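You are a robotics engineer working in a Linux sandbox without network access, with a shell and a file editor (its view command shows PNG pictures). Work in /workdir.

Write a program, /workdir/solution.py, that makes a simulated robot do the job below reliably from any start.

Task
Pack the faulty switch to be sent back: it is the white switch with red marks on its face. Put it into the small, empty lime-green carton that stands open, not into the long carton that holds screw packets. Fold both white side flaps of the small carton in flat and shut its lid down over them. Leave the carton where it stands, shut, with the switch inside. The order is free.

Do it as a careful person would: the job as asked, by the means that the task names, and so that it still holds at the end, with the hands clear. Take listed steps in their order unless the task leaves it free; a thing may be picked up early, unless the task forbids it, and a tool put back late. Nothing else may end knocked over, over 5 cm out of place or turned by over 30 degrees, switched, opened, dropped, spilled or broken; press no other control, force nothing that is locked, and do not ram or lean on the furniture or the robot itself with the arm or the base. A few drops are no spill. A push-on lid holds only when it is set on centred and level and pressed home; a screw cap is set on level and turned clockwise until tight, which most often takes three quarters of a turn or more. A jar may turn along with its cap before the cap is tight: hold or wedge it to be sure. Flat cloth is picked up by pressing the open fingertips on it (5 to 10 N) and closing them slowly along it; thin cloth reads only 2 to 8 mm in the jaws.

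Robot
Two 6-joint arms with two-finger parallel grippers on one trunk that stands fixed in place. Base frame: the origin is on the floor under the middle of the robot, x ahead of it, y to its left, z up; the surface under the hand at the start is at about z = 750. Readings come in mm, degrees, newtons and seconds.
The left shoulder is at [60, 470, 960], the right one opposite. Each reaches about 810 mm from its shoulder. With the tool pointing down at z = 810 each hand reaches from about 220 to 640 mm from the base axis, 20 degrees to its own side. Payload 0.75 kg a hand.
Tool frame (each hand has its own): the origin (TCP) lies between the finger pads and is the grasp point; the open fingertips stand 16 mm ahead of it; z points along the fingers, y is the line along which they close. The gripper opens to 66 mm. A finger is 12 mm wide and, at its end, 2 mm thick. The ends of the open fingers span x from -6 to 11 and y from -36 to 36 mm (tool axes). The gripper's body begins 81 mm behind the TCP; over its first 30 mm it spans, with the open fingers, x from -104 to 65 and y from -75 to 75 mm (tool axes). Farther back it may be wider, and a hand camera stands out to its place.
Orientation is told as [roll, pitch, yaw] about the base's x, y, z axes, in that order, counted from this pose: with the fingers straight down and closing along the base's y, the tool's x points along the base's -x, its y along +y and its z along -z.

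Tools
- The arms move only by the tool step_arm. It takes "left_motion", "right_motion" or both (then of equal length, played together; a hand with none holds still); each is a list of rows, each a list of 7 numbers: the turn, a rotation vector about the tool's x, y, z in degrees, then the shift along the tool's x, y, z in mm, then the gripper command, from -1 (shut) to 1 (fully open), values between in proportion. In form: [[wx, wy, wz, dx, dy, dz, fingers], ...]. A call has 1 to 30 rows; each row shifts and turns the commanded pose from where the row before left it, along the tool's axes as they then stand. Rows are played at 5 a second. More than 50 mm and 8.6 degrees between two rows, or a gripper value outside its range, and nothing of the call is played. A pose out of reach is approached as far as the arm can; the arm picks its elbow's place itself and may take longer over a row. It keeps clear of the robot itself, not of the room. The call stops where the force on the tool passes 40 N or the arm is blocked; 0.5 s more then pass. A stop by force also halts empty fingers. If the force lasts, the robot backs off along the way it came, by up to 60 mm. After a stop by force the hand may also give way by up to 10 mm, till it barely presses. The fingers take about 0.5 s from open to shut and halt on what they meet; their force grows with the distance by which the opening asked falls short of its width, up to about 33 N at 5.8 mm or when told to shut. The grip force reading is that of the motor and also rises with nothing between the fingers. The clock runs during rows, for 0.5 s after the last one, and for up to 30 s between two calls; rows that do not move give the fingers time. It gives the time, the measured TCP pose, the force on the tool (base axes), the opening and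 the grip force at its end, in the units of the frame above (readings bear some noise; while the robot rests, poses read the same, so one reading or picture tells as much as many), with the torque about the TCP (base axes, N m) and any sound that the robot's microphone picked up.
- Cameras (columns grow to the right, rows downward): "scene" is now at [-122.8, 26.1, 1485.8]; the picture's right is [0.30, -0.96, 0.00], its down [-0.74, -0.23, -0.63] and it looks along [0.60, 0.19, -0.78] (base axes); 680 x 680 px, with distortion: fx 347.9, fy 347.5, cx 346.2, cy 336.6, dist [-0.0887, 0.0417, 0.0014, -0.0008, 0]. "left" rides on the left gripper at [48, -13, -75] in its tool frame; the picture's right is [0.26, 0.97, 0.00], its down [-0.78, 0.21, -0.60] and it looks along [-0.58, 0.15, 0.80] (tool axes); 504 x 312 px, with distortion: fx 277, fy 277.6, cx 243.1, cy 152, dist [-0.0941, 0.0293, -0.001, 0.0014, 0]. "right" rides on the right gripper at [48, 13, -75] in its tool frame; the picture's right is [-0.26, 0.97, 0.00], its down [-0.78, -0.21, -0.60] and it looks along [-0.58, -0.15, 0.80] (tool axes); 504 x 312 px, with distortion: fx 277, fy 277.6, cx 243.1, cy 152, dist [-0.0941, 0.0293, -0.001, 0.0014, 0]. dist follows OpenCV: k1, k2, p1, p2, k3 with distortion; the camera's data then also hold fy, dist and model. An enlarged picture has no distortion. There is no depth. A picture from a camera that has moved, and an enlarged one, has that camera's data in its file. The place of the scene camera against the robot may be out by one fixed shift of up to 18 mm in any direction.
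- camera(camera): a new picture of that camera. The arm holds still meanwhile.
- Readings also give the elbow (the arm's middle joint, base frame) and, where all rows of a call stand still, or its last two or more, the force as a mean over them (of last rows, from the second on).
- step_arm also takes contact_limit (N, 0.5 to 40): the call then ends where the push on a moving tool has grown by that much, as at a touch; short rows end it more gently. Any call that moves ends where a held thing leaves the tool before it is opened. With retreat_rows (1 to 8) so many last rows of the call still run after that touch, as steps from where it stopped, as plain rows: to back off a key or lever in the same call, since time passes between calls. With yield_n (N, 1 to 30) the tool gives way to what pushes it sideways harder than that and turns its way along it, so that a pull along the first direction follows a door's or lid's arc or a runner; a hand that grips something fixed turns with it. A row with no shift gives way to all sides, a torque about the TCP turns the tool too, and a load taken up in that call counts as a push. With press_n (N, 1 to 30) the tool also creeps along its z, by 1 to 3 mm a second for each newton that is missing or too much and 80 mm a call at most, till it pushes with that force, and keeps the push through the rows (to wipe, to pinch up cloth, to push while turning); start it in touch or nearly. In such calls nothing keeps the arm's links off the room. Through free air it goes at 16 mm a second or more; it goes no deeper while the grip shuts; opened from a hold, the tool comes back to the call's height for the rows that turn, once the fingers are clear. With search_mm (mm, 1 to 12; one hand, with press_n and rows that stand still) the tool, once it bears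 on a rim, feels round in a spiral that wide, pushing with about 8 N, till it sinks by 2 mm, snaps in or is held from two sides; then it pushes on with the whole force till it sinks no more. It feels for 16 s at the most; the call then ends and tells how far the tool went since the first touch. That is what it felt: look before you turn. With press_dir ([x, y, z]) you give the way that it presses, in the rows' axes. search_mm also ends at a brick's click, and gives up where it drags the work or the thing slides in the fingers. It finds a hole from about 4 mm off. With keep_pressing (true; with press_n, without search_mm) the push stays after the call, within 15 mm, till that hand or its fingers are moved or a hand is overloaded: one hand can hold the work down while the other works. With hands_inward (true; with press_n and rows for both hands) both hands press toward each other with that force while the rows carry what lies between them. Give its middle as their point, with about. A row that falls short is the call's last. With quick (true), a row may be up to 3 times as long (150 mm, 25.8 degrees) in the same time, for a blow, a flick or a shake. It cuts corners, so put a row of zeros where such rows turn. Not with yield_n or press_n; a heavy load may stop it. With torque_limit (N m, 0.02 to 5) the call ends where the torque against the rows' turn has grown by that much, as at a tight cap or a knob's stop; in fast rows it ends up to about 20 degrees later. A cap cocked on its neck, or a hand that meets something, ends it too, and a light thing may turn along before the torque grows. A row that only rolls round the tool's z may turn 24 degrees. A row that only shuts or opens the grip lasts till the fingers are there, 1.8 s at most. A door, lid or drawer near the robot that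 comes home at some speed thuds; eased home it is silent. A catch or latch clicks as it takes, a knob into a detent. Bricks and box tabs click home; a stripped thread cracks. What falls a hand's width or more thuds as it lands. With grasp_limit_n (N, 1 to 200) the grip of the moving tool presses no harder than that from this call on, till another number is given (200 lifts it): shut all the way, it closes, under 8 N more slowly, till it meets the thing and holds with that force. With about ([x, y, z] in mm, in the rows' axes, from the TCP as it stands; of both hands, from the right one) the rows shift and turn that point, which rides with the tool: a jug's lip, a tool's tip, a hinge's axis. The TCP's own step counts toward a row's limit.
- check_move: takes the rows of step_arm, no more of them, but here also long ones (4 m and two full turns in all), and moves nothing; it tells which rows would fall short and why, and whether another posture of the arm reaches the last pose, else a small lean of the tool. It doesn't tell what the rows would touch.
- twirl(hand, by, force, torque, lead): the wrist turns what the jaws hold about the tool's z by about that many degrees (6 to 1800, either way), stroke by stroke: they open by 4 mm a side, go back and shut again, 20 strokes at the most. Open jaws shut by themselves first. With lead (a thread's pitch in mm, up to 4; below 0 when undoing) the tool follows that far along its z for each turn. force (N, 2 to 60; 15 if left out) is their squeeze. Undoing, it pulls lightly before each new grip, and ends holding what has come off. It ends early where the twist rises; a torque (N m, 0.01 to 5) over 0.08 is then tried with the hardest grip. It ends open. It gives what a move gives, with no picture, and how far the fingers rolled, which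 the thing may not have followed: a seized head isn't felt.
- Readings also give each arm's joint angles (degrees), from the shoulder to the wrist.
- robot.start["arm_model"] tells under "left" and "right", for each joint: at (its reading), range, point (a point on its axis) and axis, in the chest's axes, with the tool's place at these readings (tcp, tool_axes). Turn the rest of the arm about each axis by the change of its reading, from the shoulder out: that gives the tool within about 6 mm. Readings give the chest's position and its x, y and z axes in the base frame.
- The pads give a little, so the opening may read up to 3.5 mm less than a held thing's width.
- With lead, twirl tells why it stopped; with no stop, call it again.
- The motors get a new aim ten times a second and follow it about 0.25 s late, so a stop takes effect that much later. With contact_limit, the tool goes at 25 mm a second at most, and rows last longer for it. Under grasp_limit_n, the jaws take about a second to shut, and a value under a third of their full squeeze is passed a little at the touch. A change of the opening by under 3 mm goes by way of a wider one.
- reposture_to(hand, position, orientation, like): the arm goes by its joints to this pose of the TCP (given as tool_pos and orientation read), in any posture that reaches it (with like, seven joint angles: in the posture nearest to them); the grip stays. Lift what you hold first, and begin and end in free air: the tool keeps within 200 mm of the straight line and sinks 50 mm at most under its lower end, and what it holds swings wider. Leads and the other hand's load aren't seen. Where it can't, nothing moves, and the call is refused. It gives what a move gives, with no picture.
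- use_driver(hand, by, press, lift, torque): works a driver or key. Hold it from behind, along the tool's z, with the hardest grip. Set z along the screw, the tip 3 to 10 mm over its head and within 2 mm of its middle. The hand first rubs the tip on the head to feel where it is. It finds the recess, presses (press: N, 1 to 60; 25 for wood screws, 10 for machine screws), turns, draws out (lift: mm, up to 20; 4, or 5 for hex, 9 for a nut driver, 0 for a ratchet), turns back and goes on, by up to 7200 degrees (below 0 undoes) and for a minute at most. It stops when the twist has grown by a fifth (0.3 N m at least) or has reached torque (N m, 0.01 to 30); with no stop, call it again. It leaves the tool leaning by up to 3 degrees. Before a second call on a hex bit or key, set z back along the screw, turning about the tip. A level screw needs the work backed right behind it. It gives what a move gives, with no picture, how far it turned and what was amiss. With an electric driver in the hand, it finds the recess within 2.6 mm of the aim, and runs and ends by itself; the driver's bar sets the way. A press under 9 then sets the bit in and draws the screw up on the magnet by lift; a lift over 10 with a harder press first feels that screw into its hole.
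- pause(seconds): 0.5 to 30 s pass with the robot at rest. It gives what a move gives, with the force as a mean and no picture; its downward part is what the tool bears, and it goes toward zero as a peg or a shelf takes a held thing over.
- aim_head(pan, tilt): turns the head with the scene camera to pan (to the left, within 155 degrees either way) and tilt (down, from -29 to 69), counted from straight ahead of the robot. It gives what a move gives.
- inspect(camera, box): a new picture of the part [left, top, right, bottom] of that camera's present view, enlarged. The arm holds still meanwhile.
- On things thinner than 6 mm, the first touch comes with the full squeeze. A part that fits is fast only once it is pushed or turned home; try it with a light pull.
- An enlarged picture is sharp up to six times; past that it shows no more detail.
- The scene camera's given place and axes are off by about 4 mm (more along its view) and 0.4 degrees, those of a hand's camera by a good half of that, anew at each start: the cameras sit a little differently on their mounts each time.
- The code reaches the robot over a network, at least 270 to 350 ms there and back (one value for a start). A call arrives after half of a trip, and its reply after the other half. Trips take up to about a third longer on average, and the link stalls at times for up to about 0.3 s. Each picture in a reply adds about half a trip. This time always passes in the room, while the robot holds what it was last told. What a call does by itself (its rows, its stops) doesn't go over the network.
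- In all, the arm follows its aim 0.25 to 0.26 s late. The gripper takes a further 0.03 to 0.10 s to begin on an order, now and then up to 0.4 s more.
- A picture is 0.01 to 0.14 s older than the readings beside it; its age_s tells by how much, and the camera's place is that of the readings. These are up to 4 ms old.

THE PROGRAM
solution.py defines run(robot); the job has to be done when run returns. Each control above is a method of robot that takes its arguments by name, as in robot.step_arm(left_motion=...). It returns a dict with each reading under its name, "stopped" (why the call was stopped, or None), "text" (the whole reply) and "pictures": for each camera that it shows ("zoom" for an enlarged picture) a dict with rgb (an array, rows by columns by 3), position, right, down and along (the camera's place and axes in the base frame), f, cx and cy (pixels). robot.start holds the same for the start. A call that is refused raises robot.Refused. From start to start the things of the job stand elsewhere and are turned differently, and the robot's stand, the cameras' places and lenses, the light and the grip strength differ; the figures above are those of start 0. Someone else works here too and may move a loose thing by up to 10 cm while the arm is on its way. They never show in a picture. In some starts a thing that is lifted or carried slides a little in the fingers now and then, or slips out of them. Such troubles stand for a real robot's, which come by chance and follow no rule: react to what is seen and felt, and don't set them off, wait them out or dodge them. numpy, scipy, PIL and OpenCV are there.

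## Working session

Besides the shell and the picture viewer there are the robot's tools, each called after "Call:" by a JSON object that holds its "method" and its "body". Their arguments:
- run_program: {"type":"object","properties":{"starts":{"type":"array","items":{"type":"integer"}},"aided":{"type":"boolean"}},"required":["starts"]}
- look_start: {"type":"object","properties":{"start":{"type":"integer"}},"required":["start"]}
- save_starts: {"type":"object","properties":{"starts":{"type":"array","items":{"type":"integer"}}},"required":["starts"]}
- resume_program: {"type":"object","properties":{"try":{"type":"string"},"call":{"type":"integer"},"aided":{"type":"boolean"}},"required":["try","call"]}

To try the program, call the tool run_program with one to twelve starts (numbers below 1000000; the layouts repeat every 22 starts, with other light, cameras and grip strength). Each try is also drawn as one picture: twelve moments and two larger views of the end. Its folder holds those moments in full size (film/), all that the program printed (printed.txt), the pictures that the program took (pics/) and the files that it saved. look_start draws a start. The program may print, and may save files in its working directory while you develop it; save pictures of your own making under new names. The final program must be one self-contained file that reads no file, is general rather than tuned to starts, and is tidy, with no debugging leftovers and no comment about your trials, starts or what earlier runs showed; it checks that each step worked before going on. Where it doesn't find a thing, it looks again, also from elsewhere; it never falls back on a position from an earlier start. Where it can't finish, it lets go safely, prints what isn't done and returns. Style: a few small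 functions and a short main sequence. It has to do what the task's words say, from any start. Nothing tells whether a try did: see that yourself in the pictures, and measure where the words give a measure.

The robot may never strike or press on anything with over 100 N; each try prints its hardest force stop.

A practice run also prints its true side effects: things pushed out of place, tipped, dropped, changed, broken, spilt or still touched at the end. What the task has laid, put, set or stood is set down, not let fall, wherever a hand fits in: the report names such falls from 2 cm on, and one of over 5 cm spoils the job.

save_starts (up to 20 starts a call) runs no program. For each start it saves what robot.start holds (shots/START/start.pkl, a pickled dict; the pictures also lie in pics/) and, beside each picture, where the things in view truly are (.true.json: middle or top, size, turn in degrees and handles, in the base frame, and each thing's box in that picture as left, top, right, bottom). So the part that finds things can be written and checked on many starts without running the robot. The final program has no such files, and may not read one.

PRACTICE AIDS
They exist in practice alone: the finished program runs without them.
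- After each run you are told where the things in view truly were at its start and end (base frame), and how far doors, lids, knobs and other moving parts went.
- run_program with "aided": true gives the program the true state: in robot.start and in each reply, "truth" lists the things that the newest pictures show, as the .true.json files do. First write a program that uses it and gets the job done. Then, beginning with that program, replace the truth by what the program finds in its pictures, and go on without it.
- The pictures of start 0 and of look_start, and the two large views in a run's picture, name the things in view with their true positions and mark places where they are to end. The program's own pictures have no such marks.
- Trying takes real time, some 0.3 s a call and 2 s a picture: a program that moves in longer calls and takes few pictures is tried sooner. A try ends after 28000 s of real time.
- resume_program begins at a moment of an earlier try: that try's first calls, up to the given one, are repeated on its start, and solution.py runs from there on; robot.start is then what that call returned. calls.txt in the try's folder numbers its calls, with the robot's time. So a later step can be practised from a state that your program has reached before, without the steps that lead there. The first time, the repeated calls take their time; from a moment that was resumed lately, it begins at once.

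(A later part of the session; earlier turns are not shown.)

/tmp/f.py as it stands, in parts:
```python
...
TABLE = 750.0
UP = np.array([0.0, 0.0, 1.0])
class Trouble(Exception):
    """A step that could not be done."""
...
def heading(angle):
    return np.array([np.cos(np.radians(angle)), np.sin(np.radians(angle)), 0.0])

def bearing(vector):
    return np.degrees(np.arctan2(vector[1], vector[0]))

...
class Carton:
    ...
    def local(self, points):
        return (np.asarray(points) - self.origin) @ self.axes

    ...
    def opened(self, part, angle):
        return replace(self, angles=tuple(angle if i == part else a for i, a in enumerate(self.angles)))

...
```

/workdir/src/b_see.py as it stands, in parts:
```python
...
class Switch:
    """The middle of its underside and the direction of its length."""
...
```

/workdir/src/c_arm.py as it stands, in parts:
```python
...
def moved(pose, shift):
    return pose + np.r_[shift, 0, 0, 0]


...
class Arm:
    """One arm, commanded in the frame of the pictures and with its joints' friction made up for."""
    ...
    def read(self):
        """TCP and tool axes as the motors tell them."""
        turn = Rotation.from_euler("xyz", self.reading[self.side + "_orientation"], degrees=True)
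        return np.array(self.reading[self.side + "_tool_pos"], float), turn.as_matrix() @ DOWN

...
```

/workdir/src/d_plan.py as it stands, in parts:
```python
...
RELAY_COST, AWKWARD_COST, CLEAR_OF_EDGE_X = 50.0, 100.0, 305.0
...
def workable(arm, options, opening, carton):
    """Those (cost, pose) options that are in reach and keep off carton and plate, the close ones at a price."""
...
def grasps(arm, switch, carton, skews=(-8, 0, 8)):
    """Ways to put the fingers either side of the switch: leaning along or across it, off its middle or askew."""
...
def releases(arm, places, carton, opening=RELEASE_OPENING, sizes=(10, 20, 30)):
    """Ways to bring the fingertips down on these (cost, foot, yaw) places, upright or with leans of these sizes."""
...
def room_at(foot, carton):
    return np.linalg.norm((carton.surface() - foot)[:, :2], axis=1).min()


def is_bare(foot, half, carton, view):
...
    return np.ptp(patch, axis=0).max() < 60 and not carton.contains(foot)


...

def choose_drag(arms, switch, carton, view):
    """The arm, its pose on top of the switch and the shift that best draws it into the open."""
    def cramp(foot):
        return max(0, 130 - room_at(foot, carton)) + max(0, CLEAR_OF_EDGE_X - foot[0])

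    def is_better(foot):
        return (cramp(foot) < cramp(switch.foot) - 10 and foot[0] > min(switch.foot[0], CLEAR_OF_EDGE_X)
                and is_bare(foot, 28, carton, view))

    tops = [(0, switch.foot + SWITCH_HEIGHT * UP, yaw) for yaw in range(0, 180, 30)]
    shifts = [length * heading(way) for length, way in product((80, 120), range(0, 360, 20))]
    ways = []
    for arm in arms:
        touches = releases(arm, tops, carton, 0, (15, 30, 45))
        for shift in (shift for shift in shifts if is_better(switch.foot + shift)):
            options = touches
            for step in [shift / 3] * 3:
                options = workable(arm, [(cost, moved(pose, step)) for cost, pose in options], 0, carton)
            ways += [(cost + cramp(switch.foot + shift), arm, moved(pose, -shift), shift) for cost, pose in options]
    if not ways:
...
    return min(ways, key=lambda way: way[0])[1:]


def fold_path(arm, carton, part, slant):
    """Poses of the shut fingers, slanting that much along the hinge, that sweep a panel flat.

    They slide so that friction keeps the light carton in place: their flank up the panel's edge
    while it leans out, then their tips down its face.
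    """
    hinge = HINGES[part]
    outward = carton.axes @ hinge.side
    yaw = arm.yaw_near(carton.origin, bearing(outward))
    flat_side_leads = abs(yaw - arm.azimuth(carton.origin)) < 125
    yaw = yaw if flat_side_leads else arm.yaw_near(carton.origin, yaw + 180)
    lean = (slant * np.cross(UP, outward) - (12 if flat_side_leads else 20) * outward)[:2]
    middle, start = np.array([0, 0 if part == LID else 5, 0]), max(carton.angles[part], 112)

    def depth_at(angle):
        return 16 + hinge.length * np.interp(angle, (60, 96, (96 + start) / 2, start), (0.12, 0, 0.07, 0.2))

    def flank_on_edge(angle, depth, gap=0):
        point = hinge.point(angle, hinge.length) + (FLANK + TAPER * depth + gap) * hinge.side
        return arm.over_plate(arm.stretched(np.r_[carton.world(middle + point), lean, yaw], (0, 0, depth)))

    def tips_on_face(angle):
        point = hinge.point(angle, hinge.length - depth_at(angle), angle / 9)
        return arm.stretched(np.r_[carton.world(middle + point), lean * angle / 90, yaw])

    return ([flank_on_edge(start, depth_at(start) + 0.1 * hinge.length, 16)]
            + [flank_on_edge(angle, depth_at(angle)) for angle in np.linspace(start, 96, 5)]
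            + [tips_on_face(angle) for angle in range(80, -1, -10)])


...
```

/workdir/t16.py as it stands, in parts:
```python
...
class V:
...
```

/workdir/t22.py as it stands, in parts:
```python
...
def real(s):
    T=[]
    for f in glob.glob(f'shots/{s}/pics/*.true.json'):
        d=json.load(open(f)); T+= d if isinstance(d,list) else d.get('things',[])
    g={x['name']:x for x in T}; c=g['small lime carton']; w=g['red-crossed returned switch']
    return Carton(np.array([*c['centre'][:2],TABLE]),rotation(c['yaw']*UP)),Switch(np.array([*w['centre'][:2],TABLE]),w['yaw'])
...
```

View /tmp/m.png

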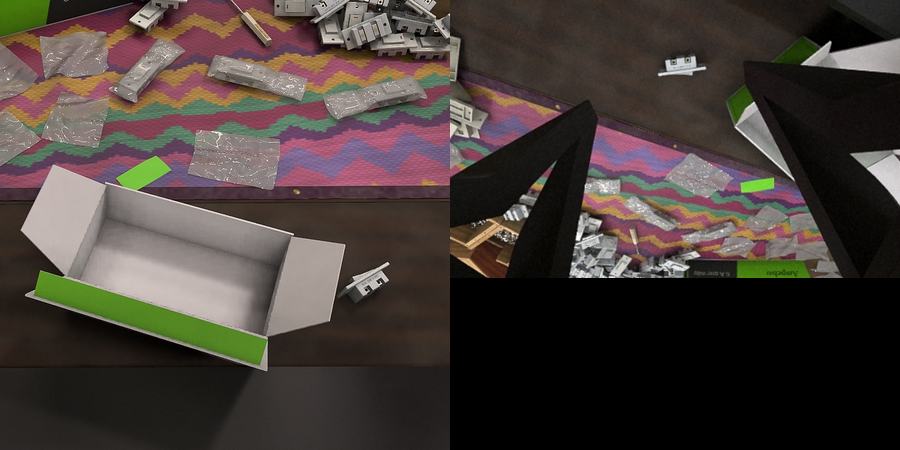

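```bash
cd /workdir && cp src/d_plan.py /tmp/d_plan_drag.py && python3 - <<'EOF'
from sub import sub
s=open('src/d_plan.py').read()
a=s.index('def choose_drag'); b=s.index('def fold_path')
s=s[:a]+'''def choose_push(arms, switch, carton, view):
    """The arm, its pose behind the switch and the stroke with which shut fingers best push it into the open."""
    def cramp(foot):
        return max(0, 130 - room_at(foot, carton)) + max(0, CLEAR_OF_EDGE_X - foot[0])

    def is_better(foot):
        return (cramp(foot) < cramp(switch.foot) - 10 and foot[0] > min(switch.foot[0], CLEAR_OF_EDGE_X)
                and is_bare(foot, 28, carton, view))

    ways = []
    for arm, angle, length in product(arms, range(0, 360, 15), (80, 120)):
        way, behind = heading(switch.yaw + angle), abs(heading(angle)) @ [29, 13.5, 0] + 12
        if is_better(switch.foot + length * way):
            places = [(0, switch.foot - behind * way + 3 * UP, yaw) for yaw in range(0, 180, 30)]
            options = releases(arm, places, carton, 0, (15, 30, 45))
            for step in [length / 3 * way] * 3:
                options = workable(arm, [(cost, moved(pose, step)) for cost, pose in options], 0, carton)
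            left_over = cramp(switch.foot + length * way)
            ways += [(cost + left_over, arm, moved(pose, -length * way), length * way) for cost, pose in options]
    if not ways:
        raise Trouble("no hand can get at the switch where it lies")
    return min(ways, key=lambda way: way[0])[1:]


'''+s[b:]
open('src/d_plan.py','w').write(s)
EOF
cat > t41.py <<'EOF'
import sys
N=int(sys.argv[1]); sys.argv[1:]=['[]']
from t22 import *
d=open('/tmp/d_plan_drag.py').read(); exec(d[d.index('def choose_drag'):d.index('def fold_path')])
def tried(f,*a):
    try: return f(*a)
    except Trouble: return None
def one(seed):
    r=np.random.default_rng(seed); n=seed%22; c,s0=real(n); arms=[Arm(R,x) for x in ('right','left')]
    while True:
        f=np.r_[c.origin[:2]+r.uniform(-260,260,2),TABLE]; y=r.uniform(0,180); s=Switch(f,y)
        P=c.local([f+a*heading(y)+b*heading(y+90) for a in np.linspace(-29,29,5) for b in (-13,13)])
        if 235<f[0]<490 and f[1]<c.origin[1]+60 and not (abs(P[:,:2])<(101,63)).all(1).any() and room_at(f,c)<110: break
    if any(grasps(a,s,c,[0]) for a in arms) or any(grasps(a,s,c,[-8,8]) for a in arms): return 'grasp',
    if any(grasps(a,s,c.opened(int(c.local(f)[0]>0),0)) for a in arms): return 'fold',
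    t=time.time(); p=tried(choose_push,arms,s,c,V()); t=time.time()-t
    l=c.local(f); under=abs(l[0])<100 and 0<l[1]<143
    return 'under lid' if under else 'other', 'push' if p else '-', 'drag' if tried(choose_drag,arms,s,c,V()) else '-', (seed,n,l[:2],round(y-bearing(c.axes[:,0]))%180,p and (p[0].side,p[1][3:],p[2][:2]),round(t))
with Pool() as P: X=P.map(one,range(N),chunksize=2)
from collections import Counter
print(Counter(x[:3] for x in X))
for x in X:
    if x[0]=='other': print(*x[1:3],*x[3])
EOF
time python3 t41.py 220
```

```text
Counter({('grasp',): 181, ('under lid', '-', '-'): 16, ('other', 'push', 'drag'): 15, ('under lid', '-', 'drag'): 2, ('fold',): 2, ('other', '-', 'drag'): 2, ('under lid', 'push', 'drag'): 1, ('other', '-', '-'): 1})
push drag 11 11 [120.  81.] 113 ('right', array([-26.,  37., 150.]), array([ -11., -120.])) 8
push drag 24 2 [ 25. -98.] 178 ('right', array([  8.,  13., 180.]), array([  28., -117.])) 1
push drag 31 9 [-17. 148.] 56 ('right', array([24., 38., 30.]), array([80., -6.])) 7
push drag 73 7 [-57. -85.] 16 ('right', array([-37.,  26.,  30.]), array([114.,  38.])) 8
push drag 74 8 [ -7. -94.] 159 ('left', array([-30., -33., -60.]), array([ -9., 120.])) 6
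push drag 77 11 [-21. 150.] 132 ('right', array([-31.,  32.,  90.]), array([  29., -116.])) 7
push drag 84 18 [-135.   20.] 98 ('right', array([ -9.,  44., 120.]), array([112.,  43.])) 14
push drag 87 21 [ 63. -91.] 155 ('right', array([-33.,  31.,  90.]), array([21., 77.])) 13
push drag 103 15 [-53. -94.] 162 ('right', array([-36.,  27.,  60.]), array([ -29., -117.])) 12
push drag 106 18 [-55. 176.] 105 ('right', array([-19.,  41., 150.]), array([102., -64.])) 11
push drag 110 0 [-131.  -34.] 82 ('right', array([21., 40., 60.]), array([111., -45.])) 12
push drag 117 7 [  57. -102.] 1 ('right', array([-1., 30., 30.]), array([114.,  36.])) 12
- drag 126 16 [ 81. 148.] 90 None 10
- drag 146 14 [126. -32.] 64 None 12
push drag 178 2 [  -3. -104.] 166 ('right', array([  7.,  13., 180.]), array([  33., -115.])) 4
push drag 185 9 [136. -56.] 50 ('left', array([  -6.,  -45., -120.]), array([ 51., 109.])) 5
- - 194 18 [ -4. 144.] 37 None 13
push drag 200 2 [-46. -94.] 166 ('right', array([  6.,  14., 180.]), array([ 22., -77.])) 8
real	6m6.252s
user	11m48.217s
sys	0m0.337s
```

```bash
cd /workdir && ls && wc -l src/*.py && cat build.sh final.sh && cat src/e_job.py
```

```text
__pycache__
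an1.py
an2.py
an3.py
an4.py
build.sh
exp
final.sh
final_v10.py
final_v9.py
fitdev.py
fl.sh
lg.sh
mkreg.py
mont.py
pics
reg.py
reg2.py
runs
shots
solution.py
src
src_v1
src_v10
src_v2
src_v3
src_v4
src_v5
src_v6
src_v7
src_v8
src_v9
start0
sub.py
t1.py
t10.py
t11.py
t12.py
t13.py
t14.py
t15.py
t16.py
t17.py
t18.py
t19.py
t2.py
t20.py
t21.py
t22.py
t23.py
t24.py
t25.py
t26.py
t27.py
t28.py
t29.py
t3.py
t30.py
t31.py
t32.py
t33.py
t34.py
t35.py
t36.py
t37.py
t38.py
t39.py
t4.py
t40.py
t41.py
t42.py
t43.py
t44.py
t45.py
t46.py
t47.py
t48.py
t49.py
t5.py
t6.py
t7.py
t8.py
t9.py
tab.py
  127 src/a_base.py
  377 src/b_see.py
  266 src/c_arm.py
  196 src/d_plan.py
  217 src/e_job.py
   41 src/z_debug.py
 1224 total
#!/bin/bash
cd /workdir; cat src/[a-e]_*.py src/z_debug.py $@ > solution.py; python3 -m py_compile solution.py
#!/bin/bash
# the tidy single file, without notes
cd /workdir; cat src/[a-e]_*.py | grep -v '^ *note(' | cat -s > /tmp/f.py
python3 - <<'PY'
import re
s=''.join(open(f'/workdir/src/{n}.py').read().strip('\n')+'\n\n\n' for n in ('a_base','b_see','c_arm','d_plan','e_job'))
s=re.sub(r'(?m)^ *note\(.*\n','',s).rstrip('\n')+'\n'
assert 'note(' not in s
open('/workdir/solution.py','w').write(s)
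PY
python3 -m py_compile solution.py; wc -l solution.py; awk 'length>120{print FILENAME": "FNR": "length}' solution.py
# ---------------------------------------------------------------- the job

def survey(head, arm, point):
    """Look down at a point of the table from high up with the hand camera."""
    arm.opening = FULL_OPENING
    outward = heading(arm.azimuth(point))
    tip = np.r_[point[:2], SAFE_Z] - max(70, arm.distance(point) - 560) * outward
    arm.travel(np.r_[tip, 0, 0, bearing(outward)])
    return head.spot_switch(arm.look(), point, 220)


def take_turn(arms, arm):
    """Get the other arm out of this one's way."""
    for other in arms:
        if other is not arm:
            other.park()
    return arm


def nearest(arms, *points):
    return take_turn(arms, min(arms, key=lambda arm: max(arm.distance(point) for point in points)))


def find_switch(head, arms):
    """Look with the scene camera; with the hand cameras too after a miss, and where the carton hides the table."""
    switch, middle = head.find_switch(), head.carton.origin
    if switch and not any(arm.misses for arm in arms):
        return switch
    for point in [middle + 190 * heading(angle) for angle in (-45, 0, -90, 45, 90)] + [middle]:
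        switch = switch or survey(head, nearest(arms, point), point)
    if not switch:
        raise Trouble("the switch with the red marks was not found")
    return survey(head, nearest(arms, switch.foot), switch.foot) or switch


def line_up(head, arm, switch, grasp):
    """Hover closer and closer over the switch; gives the grasp as the hand camera corrects it.

    Where the close view has failed twice, the look from higher up just before has to do.
    """
    arm.travel(arm.hovering(grasp, 85), within=4)
    for look in range(4):
        seen = head.spot_switch(arm.look(), switch.foot, 90, sized=True)
        if not seen and arm.misses > 2:
            break
        change = seen and np.r_[seen.foot - switch.foot, 0, 0, wrap(seen.yaw - switch.yaw, 180)]
        if not seen or np.linalg.norm(change) > 30:
            raise Trouble("the switch is no longer where it was")
        switch, grasp = seen, grasp + change
        if look and np.linalg.norm(change) < 4:
            break
        arm.move(arm.hovering(grasp, 45), step=20, within=3)
    return grasp


def pick_up(head, arm, switch, grasp):
    """Grip the switch as low as the table allows."""
    arm.misses += 1
    arm.opening = GRASP_OPENING
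    arm.grasp = line_up(head, arm, switch, grasp)
    arm.move(drawn_back(arm.grasp, 15), step=10, within=3)
    arm.press(arm.grasp, ease=0)
    with suppress(Trouble):
        arm.grip(0)
    if not arm.holds:
        arm.grip(GRASP_OPENING)
        raise Trouble("the fingers missed the switch")
    arm.misses = 0
    head.before_handling = head.before_handling or head.wide


def set_down(arm, pose):
    """Lower the held switch until it stands and let go."""
    arm.travel(drawn_back(pose, 90), within=3)
    if not arm.holds:
        raise Trouble("the switch has slipped out of the fingers")
    arm.move(drawn_back(pose, 15), step=12, within=5)
    if not arm.press(pose):
        raise Trouble("the switch met nothing to stand on")
    arm.grip(RELEASE_OPENING)
    arm.move(drawn_back(pose, 15), arm.hovering(pose, 95), step=12)
    arm.grip(FULL_OPENING)


def carry(head, arm, release):
    """Take the held switch to its place, minding that the carton stays, and see where it then lies."""
    for _ in range(3):
        try:
            arm.travel(drawn_back(release, SAFE_Z - release[2]))
            if head.carton_stays():
                set_down(arm, release)
                return head.spot_switch(arm.look(), release, 110)
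        except Trouble:
            if not arm.holds:
                raise
        release = cheapest(arm, [(0, arm.grasp)], releases(arm, places_in(head.carton), head.carton)).release
        if release is None:
            break
    raise Trouble("the switch could not be carried to the carton")


def drag(head, arms, switch):
    """Slide a hemmed-in switch into the open, with the shut fingertips bearing on it."""
    arm, pose, shift = choose_drag(arms, switch, head.carton, head.wide)
    note("drag", arm.side, pose, shift)
    take_turn(arms, arm)
    arm.opening = 0
    arm.travel(drawn_back(pose, 15), within=3)
    head.before_handling = head.before_handling or head.wide
    if not arm.press(pose, ease=0):
        arm.misses += 1
        raise Trouble("the fingertips missed the switch")
    bearing_down = moved(arm.pose(), -8 * UP)
    arm.move(bearing_down, moved(bearing_down, shift), step=8, touching=True)
    arm.park()


def advance(head, arms, switch):
    """Carry the switch one stage on, or first make room for that; gives the switch if it is known where it lies."""
    route = choose_route(arms, switch, head.carton, head.wide)
    flap = int(head.carton.local(switch.foot)[0] > 0)
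    if route.cost > AWKWARD_COST and not head.carton.is_flat(flap):
        if choose_route(arms, switch, head.carton.opened(flap, 0), head.wide).cost < route.cost - 40:
            fold(head, arms, flap)
            return switch
    if not route.arm:
        drag(head, arms, switch)
        return None
    pick_up(head, take_turn(arms, route.arm), switch, route.grasp)
    switch = carry(head, route.arm, route.release)
    route.arm.park()
    return switch


def calibrate(head, arm):
    """Bring the arm's readings into line with the scene camera, by the carton that both see."""
    arm.sight(head.carton)
    arm.park()
    arm.sighted = head.carton_stays()
    if not arm.sighted:
        raise Trouble("the carton has been moved")


def pack_switch(head, arms):
    if any(arm.holds for arm in arms):
        raise Trouble("the switch could not be put back on the table")
    head.find_carton()
    for arm in arms:
        if not arm.sighted:
            calibrate(head, arm)
    switch = None
    for _ in range(4):
        switch = switch or find_switch(head, arms)
        if head.carton.contains(switch.foot):
            return
        switch = advance(head, arms, switch)
        head.find_carton()
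    raise Trouble("the switch is still not in the carton")


def fold(head, arms, part):
    """Sweep a flap or the lid flat with the fingertips, and see that it stays so."""
    carton, hinge = head.find_carton(part), HINGES[part]
    if carton.is_flat(part):
        return
    arm, (*path, flat) = choose_fold(arms, carton, part)
    take_turn(arms, arm)
    arm.opening = 0
    arm.travel(drawn_back(path[0], 65), within=3)
    if not head.carton_stays():
        raise Trouble("the carton has been moved")
    arm.move(path[0], step=12)
    arm.move(*path[1:], step=8, rows=5)
    arm.move(moved(flat, 10 * UP), step=6, touching=True)
    if not arm.press(flat):
        raise Trouble(f"the fingers missed {hinge.name}")
    head.carton = carton.opened(part, 0)
    arm.park()
    if not head.find_carton(part).is_flat(part):
        raise Trouble(f"{hinge.name} does not lie flat")


def clear_hands(arms):
    """Put the switch back if a hand still holds it, and park both hands."""
    for arm, _ in product(arms, range(2)):
        with suppress(Trouble):
            if arm.holds:
                set_down(arm, arm.grasp)
            arm.park()


def persist(step, tries, head, arms, *details):
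    """Do a step, beginning it afresh when it goes wrong; tells whether it got done."""
    for _ in range(tries):
        try:
            step(head, arms, *details)
            return True
        except Trouble as trouble:
            print(f"Setback: {trouble}")
            note("trouble", trouble)
        finally:
            clear_hands(arms)
    return False


def run(robot):
    arms = [Arm(robot, side) for side in ("right", "left")]
    clear_hands(arms)
    head = Head(robot)
    if not persist(pack_switch, 6, head, arms):
        print("Not done: the switch is not in the carton, and the carton is not shut.")
        return
    for part, hinge in enumerate(HINGES):
        if not persist(fold, 3, head, arms, part):
            print(f"Not done: {hinge.name} is not folded flat, and the carton is not shut.")
            return
    print("Done: the switch is in the carton, with the flaps folded in and the lid shut.")
```

```bash
cd /workdir && cat src/d_plan.py
```

```text
# ---------------------------------------------------------------- choosing poses

GRASP_OPENING, RELEASE_OPENING = 46.0, 38.0
OFFSETS = (-12, 0, 12)
RELAY_COST, AWKWARD_COST, CLEAR_OF_EDGE_X = 50.0, 100.0, 305.0
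FLANK, TAPER = 11.0, 0.18


@dataclass(frozen=True)
class Route:
    """The poses in which an arm takes the switch and lets it go."""
    cost: float = np.inf
    arm: Arm = None
    grasp: np.ndarray = None
    release: np.ndarray = None


@cache
def swept_boxes(opening):
    """Corners of boxes round the way that hand and switch come down, in tool axes from the tips."""
    half = opening / 2
    parts = [(-11, 11, half + 11, 0), (-20, 17, half + 19, -26), (-28, 28, half + 27, -46),
             (-25, 25, 76, -91), (20, 66, 26, -86), (-113, -20, 24, -114), (-37, 37, 33, -114)]
    parts += [(rear + 20, front + 20, width, end - 55) for rear, front, width, end in parts]
    parts += [(-36, 36, 14, 5)] if opening else []
    boxes = np.array([[(rear, -width, -500), (front, width, end)] for rear, front, width, end in parts])
    return boxes[:, 0], boxes[:, 1]


def clearance(arm, pose, opening, surface):
    """How near hand and forearm come to these points on their way down to this pose."""
    points = ((surface - pose[:3]) @ hand_axes(pose))[:, None]
    hand = np.linalg.norm(points - np.clip(points, *swept_boxes(opening)), axis=2).min()
    forearm = np.linalg.norm(surface[:, None] - arm.forearm(pose), axis=2).min() - FOREARM_RADIUS
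    return min(hand, forearm)


def workable(arm, options, opening, carton):
    """Those (cost, pose) options that are in reach and keep off carton and plate, the close ones at a price."""
    surface, kept = np.vstack([carton.surface(), arm.plate()]), []
    for cost, pose in options:
        roll = abs(pose[5] - arm.azimuth(pose))
        if roll < 155 and arm.reaches(pose) and (room := clearance(arm, pose, opening, surface)) > 3:
            kept.append((cost + 0.04 * roll + 2 * max(0, 26 - room) + 60 * (room < 8), pose))
    return kept


def grasps(arm, switch, carton, skews=(-8, 0, 8)):
    """Ways to put the fingers either side of the switch: leaning along or across it, off its middle or askew."""
    options = []
    for flip, skew, along, across, offset in product((0, 180), skews, range(-35, 36, 5), range(-12, 13, 4), OFFSETS):
        yaw = arm.yaw_near(switch.foot, switch.yaw + flip + skew)
        lean = along * heading(yaw) + across * heading(yaw + 90)
        pose = np.r_[switch.foot + offset * heading(yaw) + (SWITCH_HEIGHT - 3) * UP, lean[:2], yaw]
        cost = 0.6 * abs(along) + 2 * abs(across) + abs(offset) + 4 * abs(skew) + 30 * arm.misses
        options.append((cost, drawn_back(pose, 7 - SWITCH_HEIGHT)))
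    return workable(arm, options, GRASP_OPENING, carton)


def releases(arm, places, carton, opening=RELEASE_OPENING, sizes=(10, 20, 30)):
    """Ways to bring the fingertips down on these (cost, foot, yaw) places, upright or with leans of these sizes."""
    options = []
    for cost, foot, yaw in places:
        leans = [size * heading(arm.azimuth(foot) + way) for size in sizes for way in range(0, 360, 45)]
        options += [(cost + 0.2 * np.linalg.norm(lean), np.r_[foot + 3 * UP, lean[:2], arm.yaw_near(foot, yaw + flip)])
                    for lean in leans + [np.zeros(3)] for flip in (0, 180)]
    return workable(arm, options, opening, carton)


def lean_in_hand(pose):
    return pose[3:5] @ heading(pose[5])[:2], pose[3:5] @ heading(pose[5] + 90)[:2]


def cheapest(arm, taking, leaving):
    """The best pair of grasp and release; the switch should come down nearly level."""
    best = Route()
    if leaving:
        along, across = np.array([lean_in_hand(pose) for _, pose in leaving]).T
        costs = np.array([cost for cost, _ in leaving]) + np.where(abs(across) < 21, 0.6 * abs(across), np.inf)
        for cost, grasp in taking:
            pitch = abs(along - lean_in_hand(grasp)[0])
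            totals = cost + costs + np.where(pitch < 25, 0.8 * pitch, np.inf)
            i = totals.argmin()
            if totals[i] < best.cost:
                best = Route(totals[i], arm, grasp, moved(leaving[i][1], (0.4 * pitch[i] + 0.2 * abs(across[i])) * UP))
    return best


def places_in(carton):
    return [(0.05 * abs(x), carton.world([x, y, 2]), bearing(carton.axes[:, 0]) + yaw)
            for x, y, yaw in product(range(-50, 51, 25), (-20, 0, 15), range(0, 180, 18))]


def room_at(foot, carton):
    return np.linalg.norm((carton.surface() - foot)[:, :2], axis=1).min()


def is_bare(foot, half, carton, view):
    patch = view.mapped(view.rgb, level_grid(foot - half, foot + half, TABLE)).reshape(-1, 3)
    return np.ptp(patch, axis=0).max() < 60 and not carton.contains(foot)


def bare_spots(arms, view, carton):
    """Bare spots of the table that both arms reach, back from its near edge."""
    spots = []
    nearest_x = min(carton.panels()[0, :, 0].min() + 45, CLEAR_OF_EDGE_X)
    for x, y in product(np.arange(nearest_x, 460, 25), range(-225, 226, 25)):
        foot = np.array([x, y, TABLE])
        far = max(arm.distance(foot) for arm in arms)
        if far < 700 and is_bare(foot, 45, carton, view) and (room := room_at(foot, carton)) > 55:
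            spots.append((max(0, far - 560) + max(0, 130 - room), foot))
    return [foot for _, foot in sorted(spots, key=lambda spot: spot[0])[:8]]


def choose_route(arms, switch, carton, view):
    """The best way into the carton: with one hand, or else by a spot where the other takes over."""
    taking = {arm: grasps(arm, switch, carton) for arm in arms}
    leaving = {arm: releases(arm, places_in(carton), carton) for arm in arms}
    routes = [cheapest(arm, taking[arm], leaving[arm]) for arm in arms]
    for first, second in (arms, arms[::-1]):
        if min(route.cost for route in routes) > RELAY_COST and taking[first] and leaving[second]:
            places = []
            for foot, yaw in product(bare_spots(arms, view, carton), range(0, 180, 15)):
                onward = cheapest(second, grasps(second, Switch(foot, yaw), carton, skews=[0]), leaving[second])
                places += [(RELAY_COST + onward.cost, foot, yaw)] if onward.arm else []
            routes.append(cheapest(first, taking[first], releases(first, places, carton)))
    note("routes", *[(round(r.cost, 1), r.arm.side, r.grasp.round(), r.release.round()) for r in routes if r.arm])
    return min(routes, key=lambda route: route.cost)


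def choose_push(arms, switch, carton, view):
    """The arm, its pose behind the switch and the stroke with which shut fingers best push it into the open."""
    def cramp(foot):
        return max(0, 130 - room_at(foot, carton)) + max(0, CLEAR_OF_EDGE_X - foot[0])

    def is_better(foot):
        return (cramp(foot) < cramp(switch.foot) - 10 and foot[0] > min(switch.foot[0], CLEAR_OF_EDGE_X)
                and is_bare(foot, 28, carton, view))

    ways = []
    for arm, angle, length in product(arms, range(0, 360, 15), (80, 120)):
        way, behind = heading(switch.yaw + angle), abs(heading(angle)) @ [29, 13.5, 0] + 12
        if is_better(switch.foot + length * way):
            places = [(0, switch.foot - behind * way + 3 * UP, yaw) for yaw in range(0, 180, 30)]
            options = releases(arm, places, carton, 0, (15, 30, 45))
            for step in [length / 3 * way] * 3:
                options = workable(arm, [(cost, moved(pose, step)) for cost, pose in options], 0, carton)
            left_over = cramp(switch.foot + length * way)
            ways += [(cost + left_over, arm, moved(pose, -length * way), length * way) for cost, pose in options]
    if not ways:
        raise Trouble("no hand can get at the switch where it lies")
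    return min(ways, key=lambda way: way[0])[1:]


def fold_path(arm, carton, part, slant):
    """Poses of the shut fingers, slanting that much along the hinge, that sweep a panel flat.

    They slide so that friction keeps the light carton in place: their flank up the panel's edge
    while it leans out, then their tips down its face.
    """
    hinge = HINGES[part]
    outward = carton.axes @ hinge.side
    yaw = arm.yaw_near(carton.origin, bearing(outward))
    flat_side_leads = abs(yaw - arm.azimuth(carton.origin)) < 125
    yaw = yaw if flat_side_leads else arm.yaw_near(carton.origin, yaw + 180)
    lean = (slant * np.cross(UP, outward) - (12 if flat_side_leads else 20) * outward)[:2]
    middle, start = np.array([0, 0 if part == LID else 5, 0]), max(carton.angles[part], 112)

    def depth_at(angle):
        return 16 + hinge.length * np.interp(angle, (60, 96, (96 + start) / 2, start), (0.12, 0, 0.07, 0.2))

    def flank_on_edge(angle, depth, gap=0):
        point = hinge.point(angle, hinge.length) + (FLANK + TAPER * depth + gap) * hinge.side
        return arm.over_plate(arm.stretched(np.r_[carton.world(middle + point), lean, yaw], (0, 0, depth)))

    def tips_on_face(angle):
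        point = hinge.point(angle, hinge.length - depth_at(angle), angle / 9)
        return arm.stretched(np.r_[carton.world(middle + point), lean * angle / 90, yaw])

    return ([flank_on_edge(start, depth_at(start) + 0.1 * hinge.length, 16)]
            + [flank_on_edge(angle, depth_at(angle)) for angle in np.linspace(start, 96, 5)]
            + [tips_on_face(angle) for angle in range(80, -1, -10)])


def choose_fold(arms, carton, part):
    """The arm and path with which the fingers lean best under the panel, and least otherwise."""
    outward, ways = carton.axes @ HINGES[part].side, []
    for arm, slant in product(arms, range(-20, 21, 10) if part == LID else [0]):
        path = fold_path(arm, carton, part, slant)
        if all(map(arm.reaches, path)):
            cost = max(path[1][3:5] @ outward[:2], -12) + 0.2 * abs(slant) + np.linalg.norm(path[-1][3:5])
            ways.append((cost + 0.02 * arm.distance(carton.origin), arm, path))
    if not ways:
        raise Trouble(f"{HINGES[part].name} is out of reach")
    return min(ways, key=lambda way: way[0])[1:]
```

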